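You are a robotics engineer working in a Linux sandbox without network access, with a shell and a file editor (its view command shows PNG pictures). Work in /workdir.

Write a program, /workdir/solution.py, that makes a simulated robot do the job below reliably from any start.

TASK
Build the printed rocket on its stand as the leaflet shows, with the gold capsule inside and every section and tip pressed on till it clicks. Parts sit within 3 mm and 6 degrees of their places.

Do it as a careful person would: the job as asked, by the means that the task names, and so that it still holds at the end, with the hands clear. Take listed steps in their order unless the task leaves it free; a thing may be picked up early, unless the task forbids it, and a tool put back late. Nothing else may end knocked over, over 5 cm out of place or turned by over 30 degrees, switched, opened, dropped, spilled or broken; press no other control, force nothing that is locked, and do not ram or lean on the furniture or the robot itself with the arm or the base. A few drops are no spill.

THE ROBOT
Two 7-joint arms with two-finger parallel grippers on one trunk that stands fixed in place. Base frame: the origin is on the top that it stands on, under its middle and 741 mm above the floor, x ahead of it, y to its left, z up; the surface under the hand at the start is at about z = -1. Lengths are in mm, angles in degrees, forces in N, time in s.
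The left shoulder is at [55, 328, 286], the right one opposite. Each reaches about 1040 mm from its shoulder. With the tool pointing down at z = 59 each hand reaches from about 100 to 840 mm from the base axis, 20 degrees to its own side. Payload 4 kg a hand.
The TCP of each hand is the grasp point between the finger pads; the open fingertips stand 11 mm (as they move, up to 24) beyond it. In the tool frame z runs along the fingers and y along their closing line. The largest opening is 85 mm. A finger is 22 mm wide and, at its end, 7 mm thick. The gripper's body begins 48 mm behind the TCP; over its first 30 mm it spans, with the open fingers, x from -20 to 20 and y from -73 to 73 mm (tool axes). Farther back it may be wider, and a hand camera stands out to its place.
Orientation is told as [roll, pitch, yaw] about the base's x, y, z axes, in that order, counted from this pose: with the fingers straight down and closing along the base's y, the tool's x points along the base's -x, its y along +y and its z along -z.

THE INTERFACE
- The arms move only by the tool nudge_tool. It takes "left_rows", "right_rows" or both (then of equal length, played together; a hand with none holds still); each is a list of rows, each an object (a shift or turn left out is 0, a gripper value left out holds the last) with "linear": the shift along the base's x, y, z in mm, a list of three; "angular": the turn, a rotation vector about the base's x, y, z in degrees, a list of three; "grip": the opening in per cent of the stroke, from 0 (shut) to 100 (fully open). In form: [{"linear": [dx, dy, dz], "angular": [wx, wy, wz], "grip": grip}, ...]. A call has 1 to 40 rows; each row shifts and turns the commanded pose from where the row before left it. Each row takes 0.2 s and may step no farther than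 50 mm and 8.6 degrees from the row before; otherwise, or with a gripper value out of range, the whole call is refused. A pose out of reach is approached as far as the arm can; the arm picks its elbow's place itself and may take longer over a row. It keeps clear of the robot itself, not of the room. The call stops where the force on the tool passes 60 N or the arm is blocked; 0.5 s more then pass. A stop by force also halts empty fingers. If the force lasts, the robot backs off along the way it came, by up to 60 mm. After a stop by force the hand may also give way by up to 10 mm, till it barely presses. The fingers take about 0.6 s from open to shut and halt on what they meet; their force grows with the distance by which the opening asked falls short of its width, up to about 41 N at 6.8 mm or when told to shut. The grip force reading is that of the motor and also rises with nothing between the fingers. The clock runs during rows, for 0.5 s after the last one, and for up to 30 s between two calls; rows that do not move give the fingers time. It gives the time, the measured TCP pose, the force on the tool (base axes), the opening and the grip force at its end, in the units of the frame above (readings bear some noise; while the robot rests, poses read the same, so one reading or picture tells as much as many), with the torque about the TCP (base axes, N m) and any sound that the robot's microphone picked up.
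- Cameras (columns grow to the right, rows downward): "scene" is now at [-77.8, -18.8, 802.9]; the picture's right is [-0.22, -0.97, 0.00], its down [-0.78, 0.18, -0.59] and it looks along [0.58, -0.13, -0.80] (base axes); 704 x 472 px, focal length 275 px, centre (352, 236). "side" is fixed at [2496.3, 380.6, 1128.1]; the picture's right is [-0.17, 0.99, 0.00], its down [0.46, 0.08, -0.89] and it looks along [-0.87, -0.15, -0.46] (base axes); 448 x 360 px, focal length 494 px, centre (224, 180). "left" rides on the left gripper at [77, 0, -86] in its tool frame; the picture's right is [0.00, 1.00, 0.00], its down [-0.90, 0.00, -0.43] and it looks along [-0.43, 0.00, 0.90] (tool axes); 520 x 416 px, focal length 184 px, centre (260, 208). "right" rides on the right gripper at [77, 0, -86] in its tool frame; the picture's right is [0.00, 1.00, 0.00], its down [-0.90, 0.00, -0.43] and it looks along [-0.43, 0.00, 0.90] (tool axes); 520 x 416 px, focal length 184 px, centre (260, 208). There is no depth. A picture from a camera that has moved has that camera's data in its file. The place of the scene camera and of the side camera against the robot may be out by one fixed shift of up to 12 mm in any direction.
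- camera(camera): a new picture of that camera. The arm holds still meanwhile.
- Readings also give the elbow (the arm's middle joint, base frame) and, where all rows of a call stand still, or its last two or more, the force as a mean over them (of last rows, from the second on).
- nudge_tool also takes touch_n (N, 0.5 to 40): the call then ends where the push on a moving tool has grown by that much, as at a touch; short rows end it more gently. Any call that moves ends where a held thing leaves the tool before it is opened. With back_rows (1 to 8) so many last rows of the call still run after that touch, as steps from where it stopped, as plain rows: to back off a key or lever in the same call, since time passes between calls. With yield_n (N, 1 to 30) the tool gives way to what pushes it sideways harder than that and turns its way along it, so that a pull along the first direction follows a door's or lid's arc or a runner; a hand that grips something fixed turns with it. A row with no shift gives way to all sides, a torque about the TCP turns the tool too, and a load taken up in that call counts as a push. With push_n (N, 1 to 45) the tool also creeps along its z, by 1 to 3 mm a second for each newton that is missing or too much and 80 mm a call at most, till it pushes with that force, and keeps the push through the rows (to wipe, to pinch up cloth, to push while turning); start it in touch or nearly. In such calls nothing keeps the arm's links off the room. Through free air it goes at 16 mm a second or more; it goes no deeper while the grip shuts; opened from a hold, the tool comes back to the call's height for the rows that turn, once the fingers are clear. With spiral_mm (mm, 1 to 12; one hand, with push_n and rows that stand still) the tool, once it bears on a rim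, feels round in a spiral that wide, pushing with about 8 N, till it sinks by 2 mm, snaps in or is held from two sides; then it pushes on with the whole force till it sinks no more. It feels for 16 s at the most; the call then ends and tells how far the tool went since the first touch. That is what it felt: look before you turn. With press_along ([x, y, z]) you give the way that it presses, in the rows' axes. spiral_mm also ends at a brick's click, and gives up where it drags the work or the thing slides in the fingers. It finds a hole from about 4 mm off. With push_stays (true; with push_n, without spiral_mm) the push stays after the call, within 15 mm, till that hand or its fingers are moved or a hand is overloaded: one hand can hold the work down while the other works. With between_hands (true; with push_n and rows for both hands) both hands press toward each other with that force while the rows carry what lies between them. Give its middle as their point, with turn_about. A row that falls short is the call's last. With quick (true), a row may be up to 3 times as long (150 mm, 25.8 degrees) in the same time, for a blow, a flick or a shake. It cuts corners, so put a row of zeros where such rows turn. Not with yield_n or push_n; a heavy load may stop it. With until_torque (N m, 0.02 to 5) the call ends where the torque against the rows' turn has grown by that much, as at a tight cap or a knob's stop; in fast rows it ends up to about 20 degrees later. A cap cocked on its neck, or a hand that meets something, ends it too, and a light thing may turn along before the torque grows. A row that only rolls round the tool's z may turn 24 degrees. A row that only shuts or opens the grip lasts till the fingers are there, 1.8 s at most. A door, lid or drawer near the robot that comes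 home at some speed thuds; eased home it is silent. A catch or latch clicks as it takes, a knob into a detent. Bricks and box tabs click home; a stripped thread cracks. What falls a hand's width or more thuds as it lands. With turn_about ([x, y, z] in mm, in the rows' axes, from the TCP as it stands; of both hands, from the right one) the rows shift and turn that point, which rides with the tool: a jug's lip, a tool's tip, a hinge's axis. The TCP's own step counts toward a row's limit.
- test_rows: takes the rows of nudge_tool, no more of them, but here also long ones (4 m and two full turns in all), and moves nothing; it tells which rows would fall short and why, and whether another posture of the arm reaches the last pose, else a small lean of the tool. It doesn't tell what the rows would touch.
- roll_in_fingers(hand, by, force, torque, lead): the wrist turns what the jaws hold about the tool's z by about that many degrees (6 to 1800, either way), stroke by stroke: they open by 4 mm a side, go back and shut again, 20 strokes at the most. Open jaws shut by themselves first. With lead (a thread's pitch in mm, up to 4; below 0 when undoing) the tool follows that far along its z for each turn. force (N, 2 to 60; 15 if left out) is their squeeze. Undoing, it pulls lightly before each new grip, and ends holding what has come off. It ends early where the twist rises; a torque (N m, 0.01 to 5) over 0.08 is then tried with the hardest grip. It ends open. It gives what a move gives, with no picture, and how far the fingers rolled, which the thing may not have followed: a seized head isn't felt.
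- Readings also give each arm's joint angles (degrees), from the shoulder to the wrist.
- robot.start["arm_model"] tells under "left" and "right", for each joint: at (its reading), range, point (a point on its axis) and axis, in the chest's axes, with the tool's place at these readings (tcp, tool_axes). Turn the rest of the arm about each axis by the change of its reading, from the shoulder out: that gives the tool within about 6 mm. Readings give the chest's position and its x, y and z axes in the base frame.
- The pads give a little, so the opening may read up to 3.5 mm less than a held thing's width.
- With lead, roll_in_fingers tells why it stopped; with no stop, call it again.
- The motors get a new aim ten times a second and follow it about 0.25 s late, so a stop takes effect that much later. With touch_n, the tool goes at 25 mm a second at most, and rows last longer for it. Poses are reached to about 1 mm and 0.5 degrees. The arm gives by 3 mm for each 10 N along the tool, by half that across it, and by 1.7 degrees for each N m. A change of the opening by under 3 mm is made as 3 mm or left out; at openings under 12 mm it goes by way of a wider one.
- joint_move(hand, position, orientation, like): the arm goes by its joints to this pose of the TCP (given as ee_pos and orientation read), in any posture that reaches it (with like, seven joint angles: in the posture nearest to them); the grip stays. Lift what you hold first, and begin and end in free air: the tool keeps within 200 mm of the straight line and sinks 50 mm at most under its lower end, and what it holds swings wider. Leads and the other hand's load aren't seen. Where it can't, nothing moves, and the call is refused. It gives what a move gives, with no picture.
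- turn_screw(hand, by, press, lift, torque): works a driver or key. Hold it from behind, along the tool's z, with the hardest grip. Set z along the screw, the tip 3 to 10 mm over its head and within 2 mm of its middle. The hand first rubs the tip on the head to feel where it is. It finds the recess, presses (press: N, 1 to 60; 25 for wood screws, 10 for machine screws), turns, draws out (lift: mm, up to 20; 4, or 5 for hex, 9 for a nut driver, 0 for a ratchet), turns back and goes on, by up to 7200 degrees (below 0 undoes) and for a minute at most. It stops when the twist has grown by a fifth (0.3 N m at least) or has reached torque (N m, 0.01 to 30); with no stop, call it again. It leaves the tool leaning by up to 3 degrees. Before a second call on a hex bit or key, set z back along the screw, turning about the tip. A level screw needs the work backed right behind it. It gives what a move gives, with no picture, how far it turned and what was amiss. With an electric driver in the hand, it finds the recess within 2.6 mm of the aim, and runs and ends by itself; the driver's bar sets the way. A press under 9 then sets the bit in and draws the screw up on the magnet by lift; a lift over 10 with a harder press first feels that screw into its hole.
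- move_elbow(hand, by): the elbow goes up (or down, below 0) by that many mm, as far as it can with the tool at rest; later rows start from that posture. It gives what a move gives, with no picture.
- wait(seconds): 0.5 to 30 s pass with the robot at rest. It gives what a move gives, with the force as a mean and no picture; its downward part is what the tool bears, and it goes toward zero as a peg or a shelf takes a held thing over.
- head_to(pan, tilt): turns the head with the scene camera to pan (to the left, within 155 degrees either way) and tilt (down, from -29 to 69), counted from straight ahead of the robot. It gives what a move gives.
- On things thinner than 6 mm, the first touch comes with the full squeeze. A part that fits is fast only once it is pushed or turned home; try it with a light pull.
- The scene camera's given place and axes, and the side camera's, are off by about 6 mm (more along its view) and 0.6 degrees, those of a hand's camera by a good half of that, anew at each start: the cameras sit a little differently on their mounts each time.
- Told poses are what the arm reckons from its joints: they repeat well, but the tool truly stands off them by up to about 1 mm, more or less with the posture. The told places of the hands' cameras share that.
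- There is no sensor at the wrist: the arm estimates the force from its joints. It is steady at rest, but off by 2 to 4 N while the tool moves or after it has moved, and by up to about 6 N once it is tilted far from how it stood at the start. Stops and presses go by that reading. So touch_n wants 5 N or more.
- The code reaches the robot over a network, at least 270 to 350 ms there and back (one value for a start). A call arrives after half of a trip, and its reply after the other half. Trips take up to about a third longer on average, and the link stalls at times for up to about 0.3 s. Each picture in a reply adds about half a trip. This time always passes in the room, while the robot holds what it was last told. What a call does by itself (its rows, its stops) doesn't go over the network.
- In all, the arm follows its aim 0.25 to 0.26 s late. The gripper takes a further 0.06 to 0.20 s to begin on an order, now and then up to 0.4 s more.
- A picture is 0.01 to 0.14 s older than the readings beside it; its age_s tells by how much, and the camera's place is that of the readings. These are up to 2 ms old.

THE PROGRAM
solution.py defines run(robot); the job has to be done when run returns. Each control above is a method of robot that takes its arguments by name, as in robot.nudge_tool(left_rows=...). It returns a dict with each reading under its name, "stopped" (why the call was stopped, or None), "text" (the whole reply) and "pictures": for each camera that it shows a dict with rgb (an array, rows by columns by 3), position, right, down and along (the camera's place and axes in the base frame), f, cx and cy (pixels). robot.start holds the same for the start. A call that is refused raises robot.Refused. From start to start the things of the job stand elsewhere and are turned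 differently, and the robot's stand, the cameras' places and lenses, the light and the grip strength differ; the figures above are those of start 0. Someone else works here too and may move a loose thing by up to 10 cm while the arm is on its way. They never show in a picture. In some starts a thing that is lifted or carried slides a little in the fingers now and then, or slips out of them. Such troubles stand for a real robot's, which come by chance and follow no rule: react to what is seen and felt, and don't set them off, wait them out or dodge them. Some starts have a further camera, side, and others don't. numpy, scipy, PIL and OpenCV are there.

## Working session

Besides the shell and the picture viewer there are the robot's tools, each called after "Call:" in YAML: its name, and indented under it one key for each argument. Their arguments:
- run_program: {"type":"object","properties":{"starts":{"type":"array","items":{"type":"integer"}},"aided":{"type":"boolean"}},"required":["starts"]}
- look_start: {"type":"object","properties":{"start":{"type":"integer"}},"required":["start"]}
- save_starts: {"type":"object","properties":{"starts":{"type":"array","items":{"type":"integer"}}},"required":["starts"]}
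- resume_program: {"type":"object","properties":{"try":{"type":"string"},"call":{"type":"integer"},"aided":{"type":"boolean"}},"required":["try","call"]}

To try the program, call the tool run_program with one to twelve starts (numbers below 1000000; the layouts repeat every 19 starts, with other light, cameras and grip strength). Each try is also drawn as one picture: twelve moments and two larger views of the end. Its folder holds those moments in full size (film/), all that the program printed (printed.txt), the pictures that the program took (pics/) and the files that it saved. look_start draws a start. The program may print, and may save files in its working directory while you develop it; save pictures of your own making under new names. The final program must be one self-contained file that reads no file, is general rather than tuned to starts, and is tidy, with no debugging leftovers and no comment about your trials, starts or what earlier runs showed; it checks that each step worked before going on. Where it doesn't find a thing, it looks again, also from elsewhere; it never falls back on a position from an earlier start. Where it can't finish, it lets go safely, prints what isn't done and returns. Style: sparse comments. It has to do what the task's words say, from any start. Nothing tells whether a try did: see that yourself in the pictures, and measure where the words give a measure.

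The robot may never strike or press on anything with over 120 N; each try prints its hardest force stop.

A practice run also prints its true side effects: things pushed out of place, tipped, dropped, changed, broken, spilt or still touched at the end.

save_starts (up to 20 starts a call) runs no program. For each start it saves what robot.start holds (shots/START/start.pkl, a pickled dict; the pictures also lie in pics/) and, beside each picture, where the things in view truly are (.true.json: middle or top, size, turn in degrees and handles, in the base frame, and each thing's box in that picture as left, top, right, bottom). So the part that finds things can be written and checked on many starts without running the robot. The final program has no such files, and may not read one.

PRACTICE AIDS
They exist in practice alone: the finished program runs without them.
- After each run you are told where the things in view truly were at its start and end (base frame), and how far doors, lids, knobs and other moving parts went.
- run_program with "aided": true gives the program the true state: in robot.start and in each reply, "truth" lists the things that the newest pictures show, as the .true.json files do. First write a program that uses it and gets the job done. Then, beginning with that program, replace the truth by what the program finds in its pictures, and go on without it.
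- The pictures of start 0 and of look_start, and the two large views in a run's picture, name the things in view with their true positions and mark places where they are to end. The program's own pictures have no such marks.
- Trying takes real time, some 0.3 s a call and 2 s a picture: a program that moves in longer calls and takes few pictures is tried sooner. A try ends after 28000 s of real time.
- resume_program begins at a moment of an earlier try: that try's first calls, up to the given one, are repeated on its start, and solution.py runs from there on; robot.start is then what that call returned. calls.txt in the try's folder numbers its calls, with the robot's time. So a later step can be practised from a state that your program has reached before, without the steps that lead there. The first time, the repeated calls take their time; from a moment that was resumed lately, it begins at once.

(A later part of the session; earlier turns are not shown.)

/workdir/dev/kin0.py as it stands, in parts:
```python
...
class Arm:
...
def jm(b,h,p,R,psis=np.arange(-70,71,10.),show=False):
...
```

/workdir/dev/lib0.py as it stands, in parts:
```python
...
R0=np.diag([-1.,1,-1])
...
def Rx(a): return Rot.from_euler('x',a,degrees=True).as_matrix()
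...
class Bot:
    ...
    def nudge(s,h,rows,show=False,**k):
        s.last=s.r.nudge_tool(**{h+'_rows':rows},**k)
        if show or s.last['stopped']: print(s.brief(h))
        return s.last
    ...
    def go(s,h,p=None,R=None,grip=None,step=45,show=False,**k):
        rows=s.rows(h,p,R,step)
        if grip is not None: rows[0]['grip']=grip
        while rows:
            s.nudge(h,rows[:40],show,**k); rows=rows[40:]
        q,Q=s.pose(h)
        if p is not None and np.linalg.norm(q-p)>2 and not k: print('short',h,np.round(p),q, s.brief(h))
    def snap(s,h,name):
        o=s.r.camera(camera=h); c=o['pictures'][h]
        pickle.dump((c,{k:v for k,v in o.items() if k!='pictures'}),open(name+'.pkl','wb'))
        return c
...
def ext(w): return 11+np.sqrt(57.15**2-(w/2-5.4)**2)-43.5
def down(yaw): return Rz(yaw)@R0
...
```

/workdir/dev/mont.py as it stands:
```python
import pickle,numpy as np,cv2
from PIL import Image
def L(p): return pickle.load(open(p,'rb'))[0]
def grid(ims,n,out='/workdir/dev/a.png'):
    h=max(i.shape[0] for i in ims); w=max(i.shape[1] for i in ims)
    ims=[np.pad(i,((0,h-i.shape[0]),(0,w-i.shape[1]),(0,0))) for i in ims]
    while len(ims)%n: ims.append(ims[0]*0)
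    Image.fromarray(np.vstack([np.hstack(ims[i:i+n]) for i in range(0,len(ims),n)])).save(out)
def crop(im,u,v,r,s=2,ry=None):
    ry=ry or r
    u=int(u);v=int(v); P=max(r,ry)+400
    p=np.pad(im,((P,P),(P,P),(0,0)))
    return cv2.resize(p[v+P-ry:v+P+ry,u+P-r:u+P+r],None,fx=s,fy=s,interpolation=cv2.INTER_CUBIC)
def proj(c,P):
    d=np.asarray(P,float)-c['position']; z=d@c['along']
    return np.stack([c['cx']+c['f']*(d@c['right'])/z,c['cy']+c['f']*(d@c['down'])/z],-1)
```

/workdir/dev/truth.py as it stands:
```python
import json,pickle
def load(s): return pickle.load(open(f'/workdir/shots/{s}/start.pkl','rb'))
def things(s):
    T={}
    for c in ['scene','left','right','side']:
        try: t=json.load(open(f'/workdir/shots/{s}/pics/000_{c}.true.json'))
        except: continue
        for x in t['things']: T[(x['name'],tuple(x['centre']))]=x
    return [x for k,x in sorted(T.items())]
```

```bash
cd /workdir/dev; cat > e2.py <<'E'
def run(robot):
    b=Bot(robot);b.arm={h:Arm(robot.start['arm_model'][h],np.array(robot.start['chest position'])) for h in('left','right')}
    T=robot.start['truth']
    get=lambda n,i=0:[t for t in T if t['name']==n][i]
    z0=-7.7
    RL=np.array([[0,0,1],np.cross([0,-1,0],[0,0,1]),[0,-1,0.]]).T
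    H=np.array([430,-170,280.])
    PL=H-RL@np.array([77,0,-5.])
    def park(): jm(b,'left',[330,560,330],down(0))
    def view(): jm(b,'left',PL+[0,150,40],RL,show=True);b.go('left',PL,RL)
    def unview(): b.go('left',PL+[0,150,40],RL)
    park()
    c=np.array(get('tail section')['centre'])
    R=down(0);jm(b,'right',[c[0]+60,c[1],110],R,show=True);b.go('right',[c[0]+70,c[1],75],R);b.snap('right',f'tailtop0');b.go('right',[c[0]+77,c[1],40],R);b.snap('right',f'tailtop1');b.go('right',[c[0]+60,c[1],110],R)
    c=np.array(get('fin',1)['centre'])
    b.go('right',[c[0]+60,c[1],100],R);b.go('right',[c[0]+77,c[1],62],R);b.snap('right',f'rack0');b.go('right',[c[0]-20,c[1],62],R);b.snap('right',f'rack1');b.go('right',[c[0]-20,c[1],120],R)
    first=True
    for name,i,yaw,tipz,w in [('tail section',0,14+45-90,35,47),('fin',0,84,25,4),('booster tip',0,74,1.5,23),('collar',0,0,3,47),('booster',1,0,45,23),('cabin section',0,0,14,47),('capsule',0,0,12,16),('nose cone',0,-38,8,47)]:
        t=get(name,i); c=np.array(t['centre']); key=name.replace(' ','')[:8]
        G=np.array([c[0],c[1],z0+tipz+ext(w)])
        far=c[1]>0
        if not jm(b,'right',[c[0],c[1],150],down(yaw),show=True): continue
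        b.go('right',[c[0],c[1],G[2]+30],down(yaw),grip=min(100,(w+30)/.85)); b.snap('right',key+'_a')
        b.go('right',G,down(yaw)); b.snap('right',key+'_b')
        b.nudge('right',[{'grip':0}]); print(name,b.last['right_opening'],b.last['right_gripper_force'])
        b.go('right',[c[0],c[1],150],down(yaw)); b.snap('right',key+'_c')
        jm(b,'right',H+[0,-80,40],down(-90))
        view()
        off=(G[2]-c[2])
        for k,R in enumerate([down(-90),Rx(45)@down(-90),Rx(85)@down(-90),down(-45),down(0)]):
            b.go('right',H-R[:,2]*off+[0,-10*(k==4),0],R); b.snap('left',f'{key}_{k}')
        b.go('right',H+[0,-80,40],down(0))
        if first:
            b.go('right',H+[0,-150,0],down(0)); b.snap('left','grip0');b.go('right',H+[0,-150,0],down(-90)); b.snap('left','grip1');first=False
        unview();park()
        jm(b,'right',[c[0],c[1],150],down(yaw))
        b.go('right',G+[0,0,10],down(yaw))
        b.go('right',G+[0,0,0.3],down(yaw),step=3)
        b.nudge('right',[{'grip':min(100,(w+30)/.85)}])
        b.go('right',[c[0],c[1],150],down(yaw))
    jm(b,'right',H+[0,-80,40],down(-90));view()
    for g in (100,55,27,0):
        b.go('right',H+[0,-40,-20],down(-90),grip=g);b.snap('left',f'gripw{g}')
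    b.go('right',H+[0,-40,-20],down(0));b.snap('left',f'gripside')
    b.go('right',H+[0,-140,-100],down(0));b.snap('left',f'gripside2')
    b.go('right',H+[0,-140,-100],down(-90),grip=100);b.snap('left',f'gripside3')
    b.go('right',H+[0,-140,-100],down(90),grip=100);b.snap('left',f'gripside4')
E
sed -i "s/print('short',h,np.round(p),q, s.brief(h))/print('short',h,np.round(p),q, s.last[h+'_joint angles'],[v for k,v in s.last.items() if 'reach' in k])/" lib0.py
cat lib0.py kin0.py e2.py > ../solution.py
```

```text
(no output)
```

Call:
run_program:
  starts: [15]
  aided: true

```text
start 15: the program ran to its end; ended at 560 s after 239 calls; force stops 0; side effects: none; picture: runs/004_start15/film.png
truly, at the start (base frame, mm): rocket stand middle [244.0, 84.0, 13.0], turned -116.0 degrees; tail section middle [443.0, 204.0, 23.0], turned -166.0 degrees; fin middle [298.0, 297.0, 20.0], turned -96.0 degrees; fin middle [334.0, 293.0, 20.0], turned -96.0 degrees; fin middle [371.0, 290.0, 20.0], turned -96.0 degrees; fin middle [408.0, 286.0, 20.0], turned -96.0 degrees; capsule middle [344.0, -119.0, 5.0], turned 10.0 degrees; booster middle [429.0, -171.0, 29.0], turned -48.0 degrees; booster middle [203.0, -130.0, 29.0], turned -148.0 degrees; collar middle [289.0, 214.0, 4.0], turned -174.0 degrees; tank section middle [131.0, -169.0, 16.0], turned -22.0 degrees; band middle [124.0, -57.0, 4.0], turned 43.0 degrees; cabin section middle [358.0, -218.0, 10.0], turned 136.0 degrees; nose cone middle [378.0, 22.0, 14.0], turned -128.0 degrees; booster tip middle [185.0, 392.0, 2.0], turned -16.0 degrees; booster tip middle [405.0, 393.0, 2.0], turned 69.0 degrees
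truly, at the end (base frame, mm): rocket stand middle [244.0, 84.0, 13.0], turned -116.0 degrees; tail section middle [443.0, 204.0, 23.0], turned -165.0 degrees; fin middle [298.0, 297.0, 20.0], turned -96.0 degrees; fin middle [335.0, 293.0, 20.0], turned -96.0 degrees; fin middle [371.0, 290.0, 20.0], turned -96.0 degrees; fin middle [408.0, 286.0, 20.0], turned -96.0 degrees; capsule middle [346.0, -118.0, 5.0], turned 10.0 degrees; booster middle [429.0, -171.0, 29.0], turned -48.0 degrees; booster middle [202.0, -131.0, 29.0], turned -147.0 degrees; collar middle [289.0, 213.0, 4.0], turned -175.0 degrees; tank section middle [131.0, -169.0, 16.0], turned -22.0 degrees; band middle [124.0, -57.0, 4.0], turned 43.0 degrees; cabin section middle [357.0, -218.0, 10.0], turned 136.0 degrees; nose cone middle [378.0, 22.0, 14.0], turned -129.0 degrees; booster tip middle [185.0, 392.0, 2.0], turned -16.0 degrees; booster tip middle [405.0, 393.0, 2.0], turned 69.0 degrees
91.2  59.9] [67.8, 63.2, -0.6, 46.5, 1.2, 70.4, 111.6] []
jm right [443. 204. 150.] [54. 56. -0. 45.  0. 79. 95.] [54.2 55.7  0.1 45.8 -0.1 78.2 94.9] 19.1 None [ 0.1 -0.5  0.1]
tail section 46.8 40.0
solution.py:97: UserWarning: Gimbal lock detected. Setting third angle to zero since it is not possible to uniquely determine all angles.
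  def view(): jm(b,'left',PL+[0,150,40],RL,show=True);b.go('left',PL,RL)
jm left [430. -25. 243.] [  7.  50.  -0. 121.  83. -89.  -9.] [  6.6  50.5  -0.3 120.8  83.2 -88.8  -8.8] 40.0 None [ 0.2  0.4 -0.6]
jm right [298. 297. 150.] [  81.   63.   44.   40.  -39.   87. -151.] [  80.8   61.4   41.1   40.5  -35.5   86.4 -151.6] 98.4 None [ 0.1 -0.1 -0.1]
fin 4.3 37.4
jm left [430. -25. 243.] [  7.  50.  -0. 121.  83. -89.  -9.] [  6.9  50.4   0.  120.7  83.  -88.8  -9. ] 128.6 None [ 0.6 -0.3 -0.4]
no ik right [np.float64(185.0), np.float64(392.0), 150]
jm right [289. 214. 150.] [ 67.  46.   0.  67.  -0.  67. 113.] [ 66.2  45.7  -1.6  66.8   1.1  67.7 112.1] 198.0 None [-0.6  0.1  0.2]
collar 46.4 40.8
jm left [430. -25. 243.] [  7.  50.  -0. 121.  83. -89.  -9.] [  7.3  50.5   0.6 120.8  83.  -89.4  -8.8] 221.8 None [ 0.  -0.4 -0.2]
jm right [ 203. -130.  150.] [ 54.   7.   0. 134.  -0.  39. 126.] [ 50.4   6.6  -4.  134.3   0.5  39.1 125.6] 267.3 None [-0.3  0.2  0.5]
booster 22.9 40.7
jm left [430. -25. 243.] [  7.  50.  -0. 121.  83. -89.  -9.] [  6.7  50.6  -0.2 120.6  83.4 -88.9  -8.8] 286.8 None [ 0.   0.5 -0.6]
jm right [ 358. -218.  150.] [ -5.  17. -32. 123.  13.  43. 145.] [ -5.6  18.  -31.9 122.   13.4  43.6 144.9] 328.2 None [0.2 0.  0.6]
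cabin section 46.8 41.1
jm left [430. -25. 243.] [  7.  50.  -0. 121.  83. -89.  -9.] [ 6.900e+00  5.050e+01  1.000e-01  1.209e+02  8.300e+01 -8.910e+01
 -8.600e+00] 350.3 None [-0.2  0.  -0.1]
jm right [ 344. -119.  150.] [ 37.  19.  -0. 117.   0.  44. 143.] [ 34.   18.9  -3.1 116.8   1.5  44.7 141.9] 392.0 None [-0.2  0.3 -0.2]
capsule 15.1 40.6
jm left [430. -25. 243.] [  7.  50.  -0. 121.  83. -89.  -9.] [  7.1  50.5   0.4 120.6  83.2 -89.2  -8.7] 414.2 None [ 0.3  0.1 -0.4]
jm right [378.  22. 150.] [48. 32.  0. 94. -0. 54. 94.] [46.6 31.6 -1.6 94.5  0.8 53.9 93.6] 459.6 None [-0.2  0.3 -0.2]
nose cone 46.1 40.4
jm left [430. -25. 243.] [  7.  50.  -0. 121.  83. -89.  -9.] [  7.1  50.4   0.3 120.9  82.9 -89.1  -8.6] 480.3 None [-0.4  0.2 -0.2]
jm left [430. -25. 243.] [  7.  50.  -0. 121.  83. -89.  -9.] [  6.6  50.5  -0.3 120.9  83.  -88.7  -8.5] 534.8 None [ 0.2  0.2 -0.5]
```

```bash
cd /workdir/dev; python3 - <<'E'
from mont import *
ims=[]
for key in ['tailsect','fin','collar','booster','cabinsec','capsule','nosecone']:
    for k in range(4):
        c=L(f'../runs/004_start15/{key}_{k}.pkl'); ims.append(crop(c['rgb'],260,120,120,1))
grid(ims,8)
E
```

```text
(no output)
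```

View /workdir/dev/a.png

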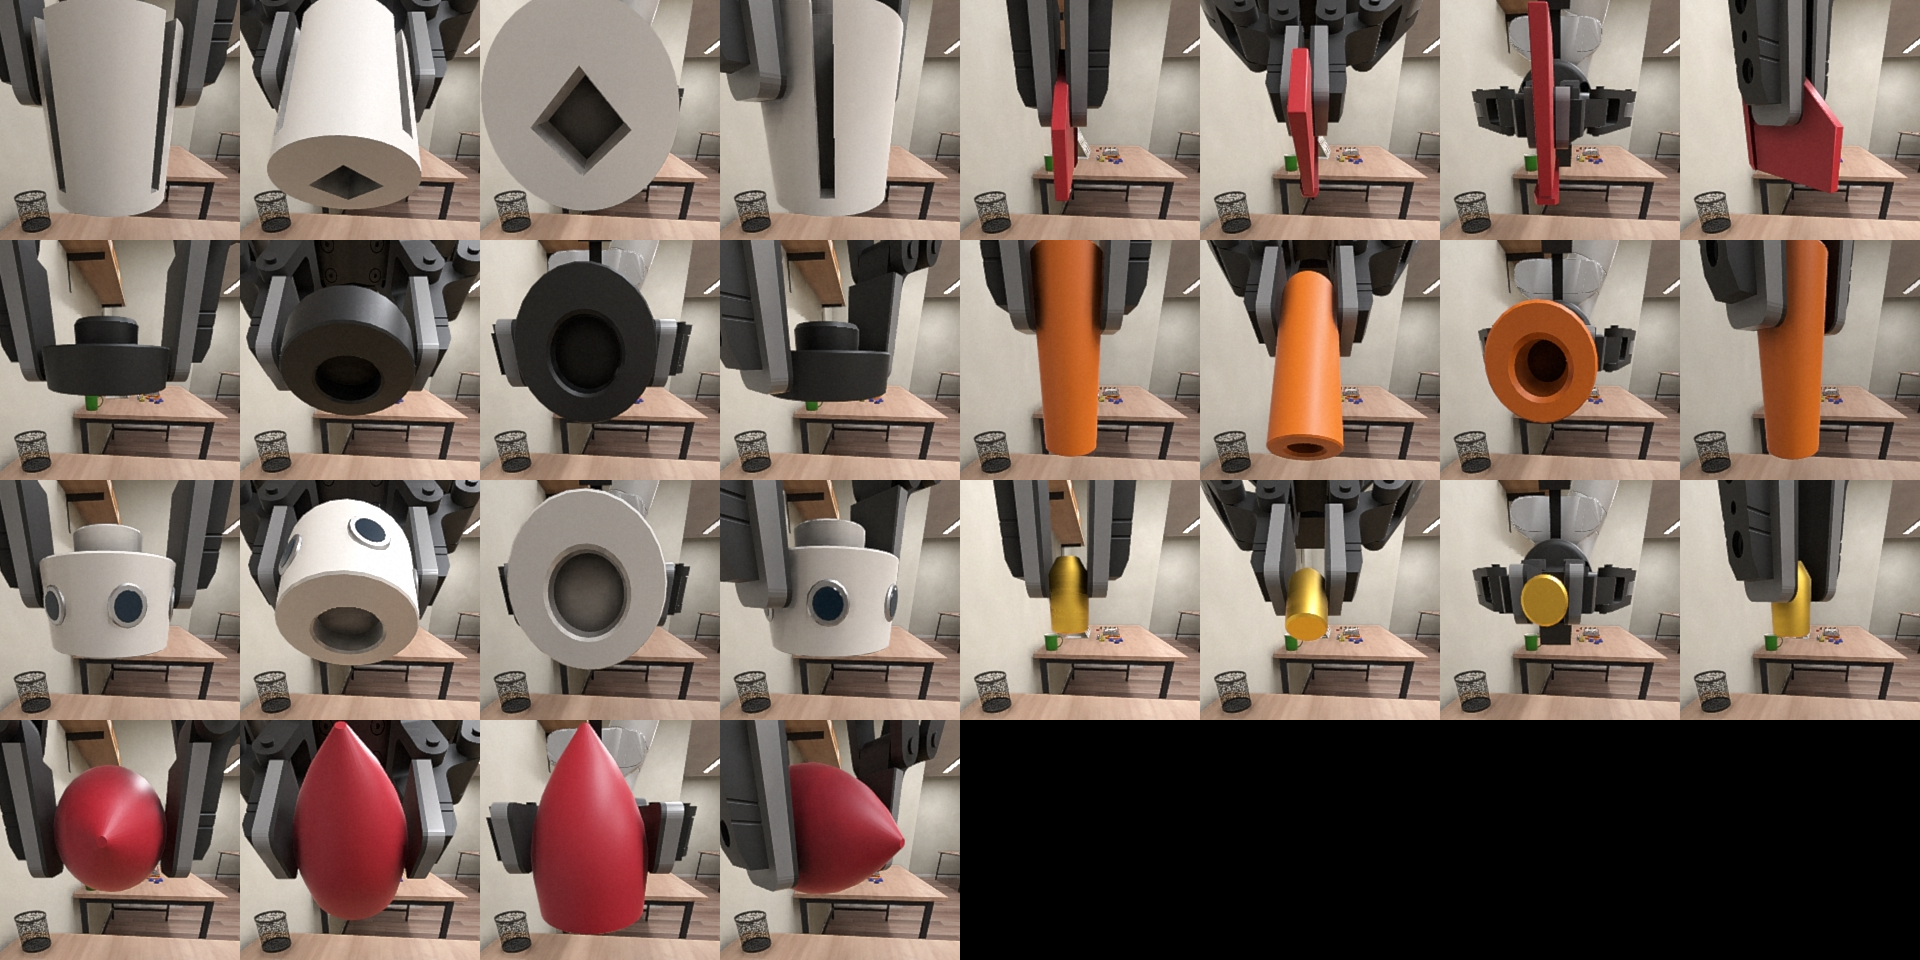

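```bash
cd /workdir/dev; python3 - <<'E'
from mont import *
ims=[]
for key in ['tailtop1','rack0','fin_4','gripw100','gripw27','gripside','gripside2','gripside3']:
    c=L(f'../runs/004_start15/{key}.pkl'); ims.append(c['rgb'][:340,20:500])
c=L(f'../runs/004_start15/tailtop1.pkl');ims.append(crop(c['rgb'],260,120,120,2))
c=L(f'../runs/004_start15/tailsect_b.pkl');ims.append(crop(c['rgb'],260,260,80,3))
c=L(f'../runs/004_start15/fin_b.pkl');ims.append(crop(c['rgb'],230,250,80,3))
c=L(f'../runs/004_start15/rack1.pkl');ims.append(crop(c['rgb'],260,210,80,3))
rows=[np.hstack(ims[i:i+4]) for i in (0,4,8)]
Image.fromarray(np.vstack(rows)).save('a.png')
E
```

```text
(no output)
```

View /workdir/dev/a.png

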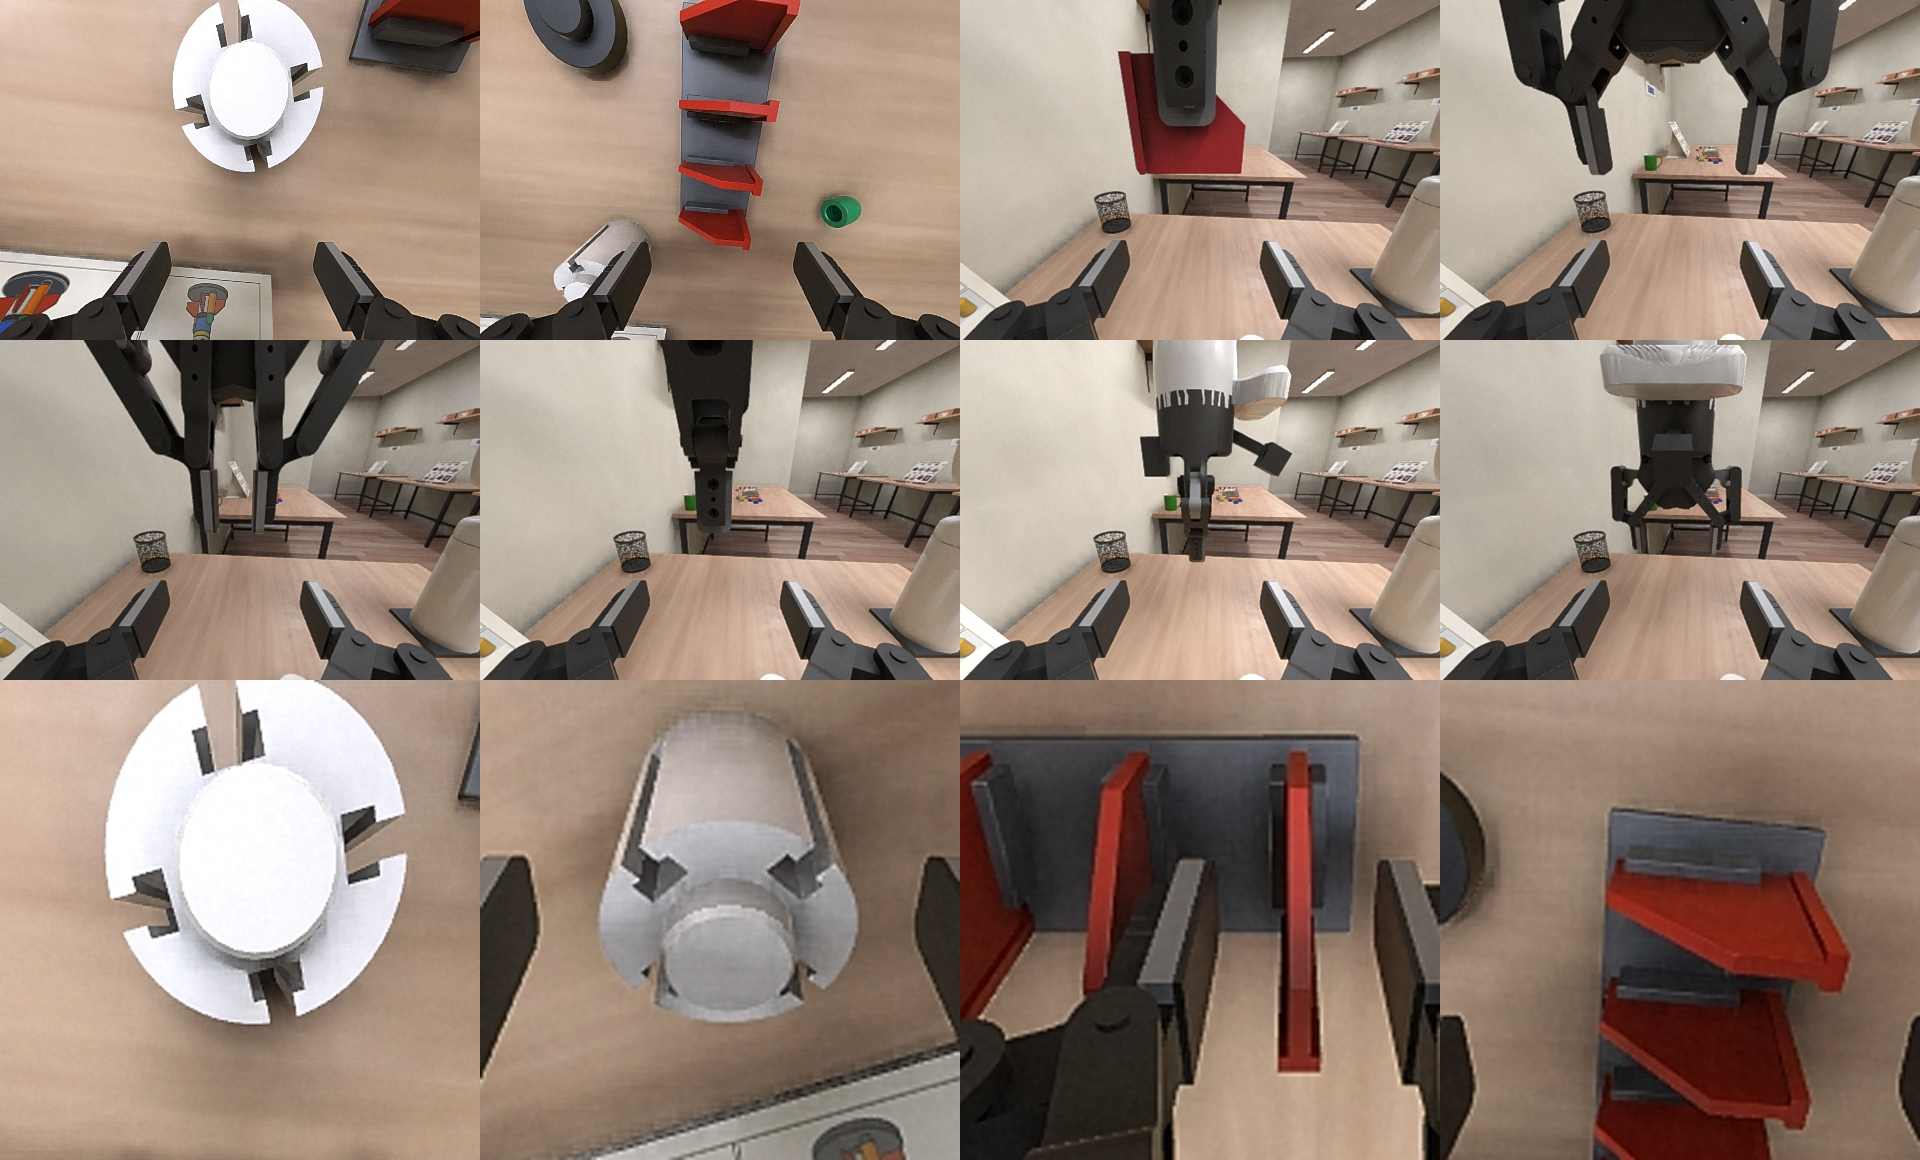

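```bash
cd /workdir/dev; python3 - <<'E'
from mont import *
ims=[]
c=L('../runs/003_start15/stand_3.pkl');ims.append(crop(c['rgb'],262,110,120,2.66,ry=80))
c=L('../runs/003_start15/stand_1.pkl');ims.append(crop(c['rgb'],262,210,90,3.55,ry=60))
c=L('../runs/003_start15/stand_2.pkl');ims.append(crop(c['rgb'],262,210,90,3.55,ry=60))
from truth import load
for s,u,v in ((4,415,290),(9,368,275),(16,325,283)):
    ims.append(crop(load(s)['pictures']['scene']['rgb'],u,v,45,7.1,ry=30))
grid(ims,3)
E
```

```text
(no output)
```

View /workdir/dev/a.png

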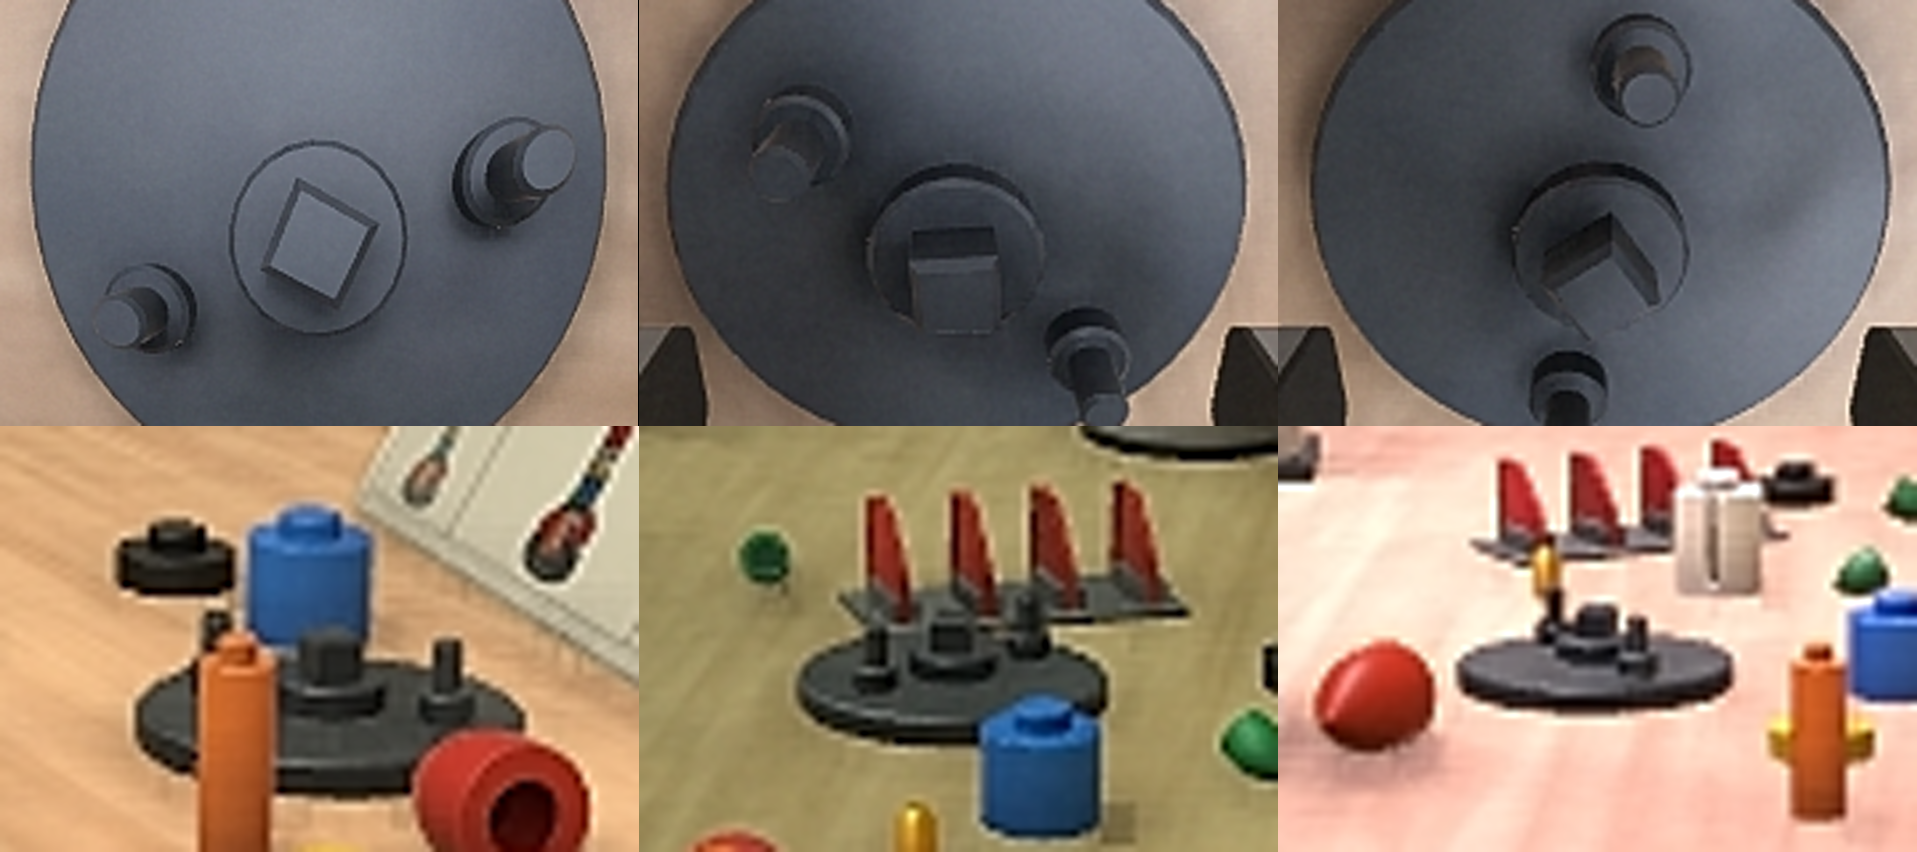

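```bash
cd /workdir/dev; cat > t.py <<'E'
exec(open('lib0.py').read())
from truth import *
from mont import *
np.set_printoptions(precision=2,suppress=True,linewidth=150)
ims=[]
for s in range(19):
    d=load(s);o=[]
    for h in('left','right'):
        c=d['pictures'][h];R=Rot.from_euler('xyz',d[h+'_orientation'],degrees=True).as_matrix()@R0
        C=R.T@np.array([c['right'],c['down'],c['along']]).T
        o+=[R.T@(c['position']-d[h+'_ee_pos']),Rot.from_matrix(C@CAM_R.T).as_rotvec(degrees=True)]
    print(s,*o)
    if s<6: ims.append(crop(d['pictures']['right']['rgb'],260,316,160,2,ry=100))
grid(ims,3)
import glob
for f in ['tailtop1','rack0','fin_a','capsule_b','nosecone_c']:
    c,d=pickle.load(open(f'../runs/004_start15/{f}.pkl','rb'));print(d.keys());break
E
python3 t.py
```

```text
0 [ 78.05   0.06 -86.64] [-0.1   0.03 -0.11] [ 75.3    0.17 -86.8 ] [-0.06  0.03 -0.08]
1 [ 77.95   0.06 -86.84] [-0.07  0.17 -0.04] [ 75.35   0.42 -86.23] [-0.    0.09  0.01]
2 [ 77.65  -0.04 -86.44] [-0.    0.01 -0.07] [ 75.6   0.4 -86.3] [-0.01 -0.02  0.01]
3 [ 78.03   0.03 -86.34] [-0.   -0.04  0.  ] [ 75.5    0.47 -86.56] [-0.06  0.05  0.04]
4 [ 77.95  -0.04 -86.84] [0.01 0.02 0.02] [ 75.6   -0.05 -86.1 ] [ 0.08 -0.    0.14]
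5 [ 77.75   0.3  -86.54] [0.1  0.04 0.05] [ 75.15   0.03 -86.23] [0.06 0.04 0.07]
6 [ 78.2   0.  -86.6] [-0.09 -0.13  0.  ] [ 75.35   0.05 -86.33] [-0.05 -0.05  0.01]
7 [ 77.9   0.2 -86.5] [-0.03  0.01 -0.01] [ 75.65   0.27 -86.43] [-0.06 -0.03 -0.04]
8 [ 77.65   0.16 -86.64] [-0.06  0.04 -0.06] [ 75.15   0.19 -86.13] [-0.07  0.06 -0.07]
9 [ 77.83   0.2  -86.45] [ 0.01 -0.03  0.01] [ 75.45   0.1  -86.23] [-0.04  0.09  0.02]
10 [ 77.4   0.5 -85.3] [-0.02 -0.02  0.  ] [ 75.5   0.2 -86.2] [-0.05  0.06  0.03]
11 [ 77.95   0.1  -86.14] [0.09 0.03 0.07] [ 75.7   0.5 -86.2] [ 0.07 -0.03  0.03]
12 [ 78.    0.1 -86.7] [ 0.02 -0.01 -0.08] [ 75.55  -0.23 -86.33] [-0.02  0.01 -0.1 ]
13 [ 77.9    0.15 -86.6 ] [ 0.02 -0.09 -0.05] [ 75.6  -0.1 -86.3] [-0.01 -0.16 -0.05]
14 [ 77.6   0.2 -86.4] [0.01 0.01 0.04] [ 75.6    0.13 -86.5 ] [0.03 0.04 0.01]
15 [ 77.65   0.28 -86.54] [-0.05  0.02 -0.01] [ 75.45   0.05 -86.43] [-0.03  0.05 -0.04]
16 [ 77.5   0.2 -86.6] [-0.02  0.07 -0.02] [ 75.5   -0.   -86.06] [-0.    0.03  0.02]
17 [ 78.     0.07 -86.6 ] [ 0.    0.13 -0.04] [ 75.7   0.3 -86.3] [-0.06  0.13  0.  ]
18 [ 78.     0.35 -86.5 ] [ 0.07  0.18 -0.09] [ 75.55   0.1  -86.53] [ 0.    0.18 -0.17]
dict_keys(['stopped', 'text', 'taken', 'truth'])
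```

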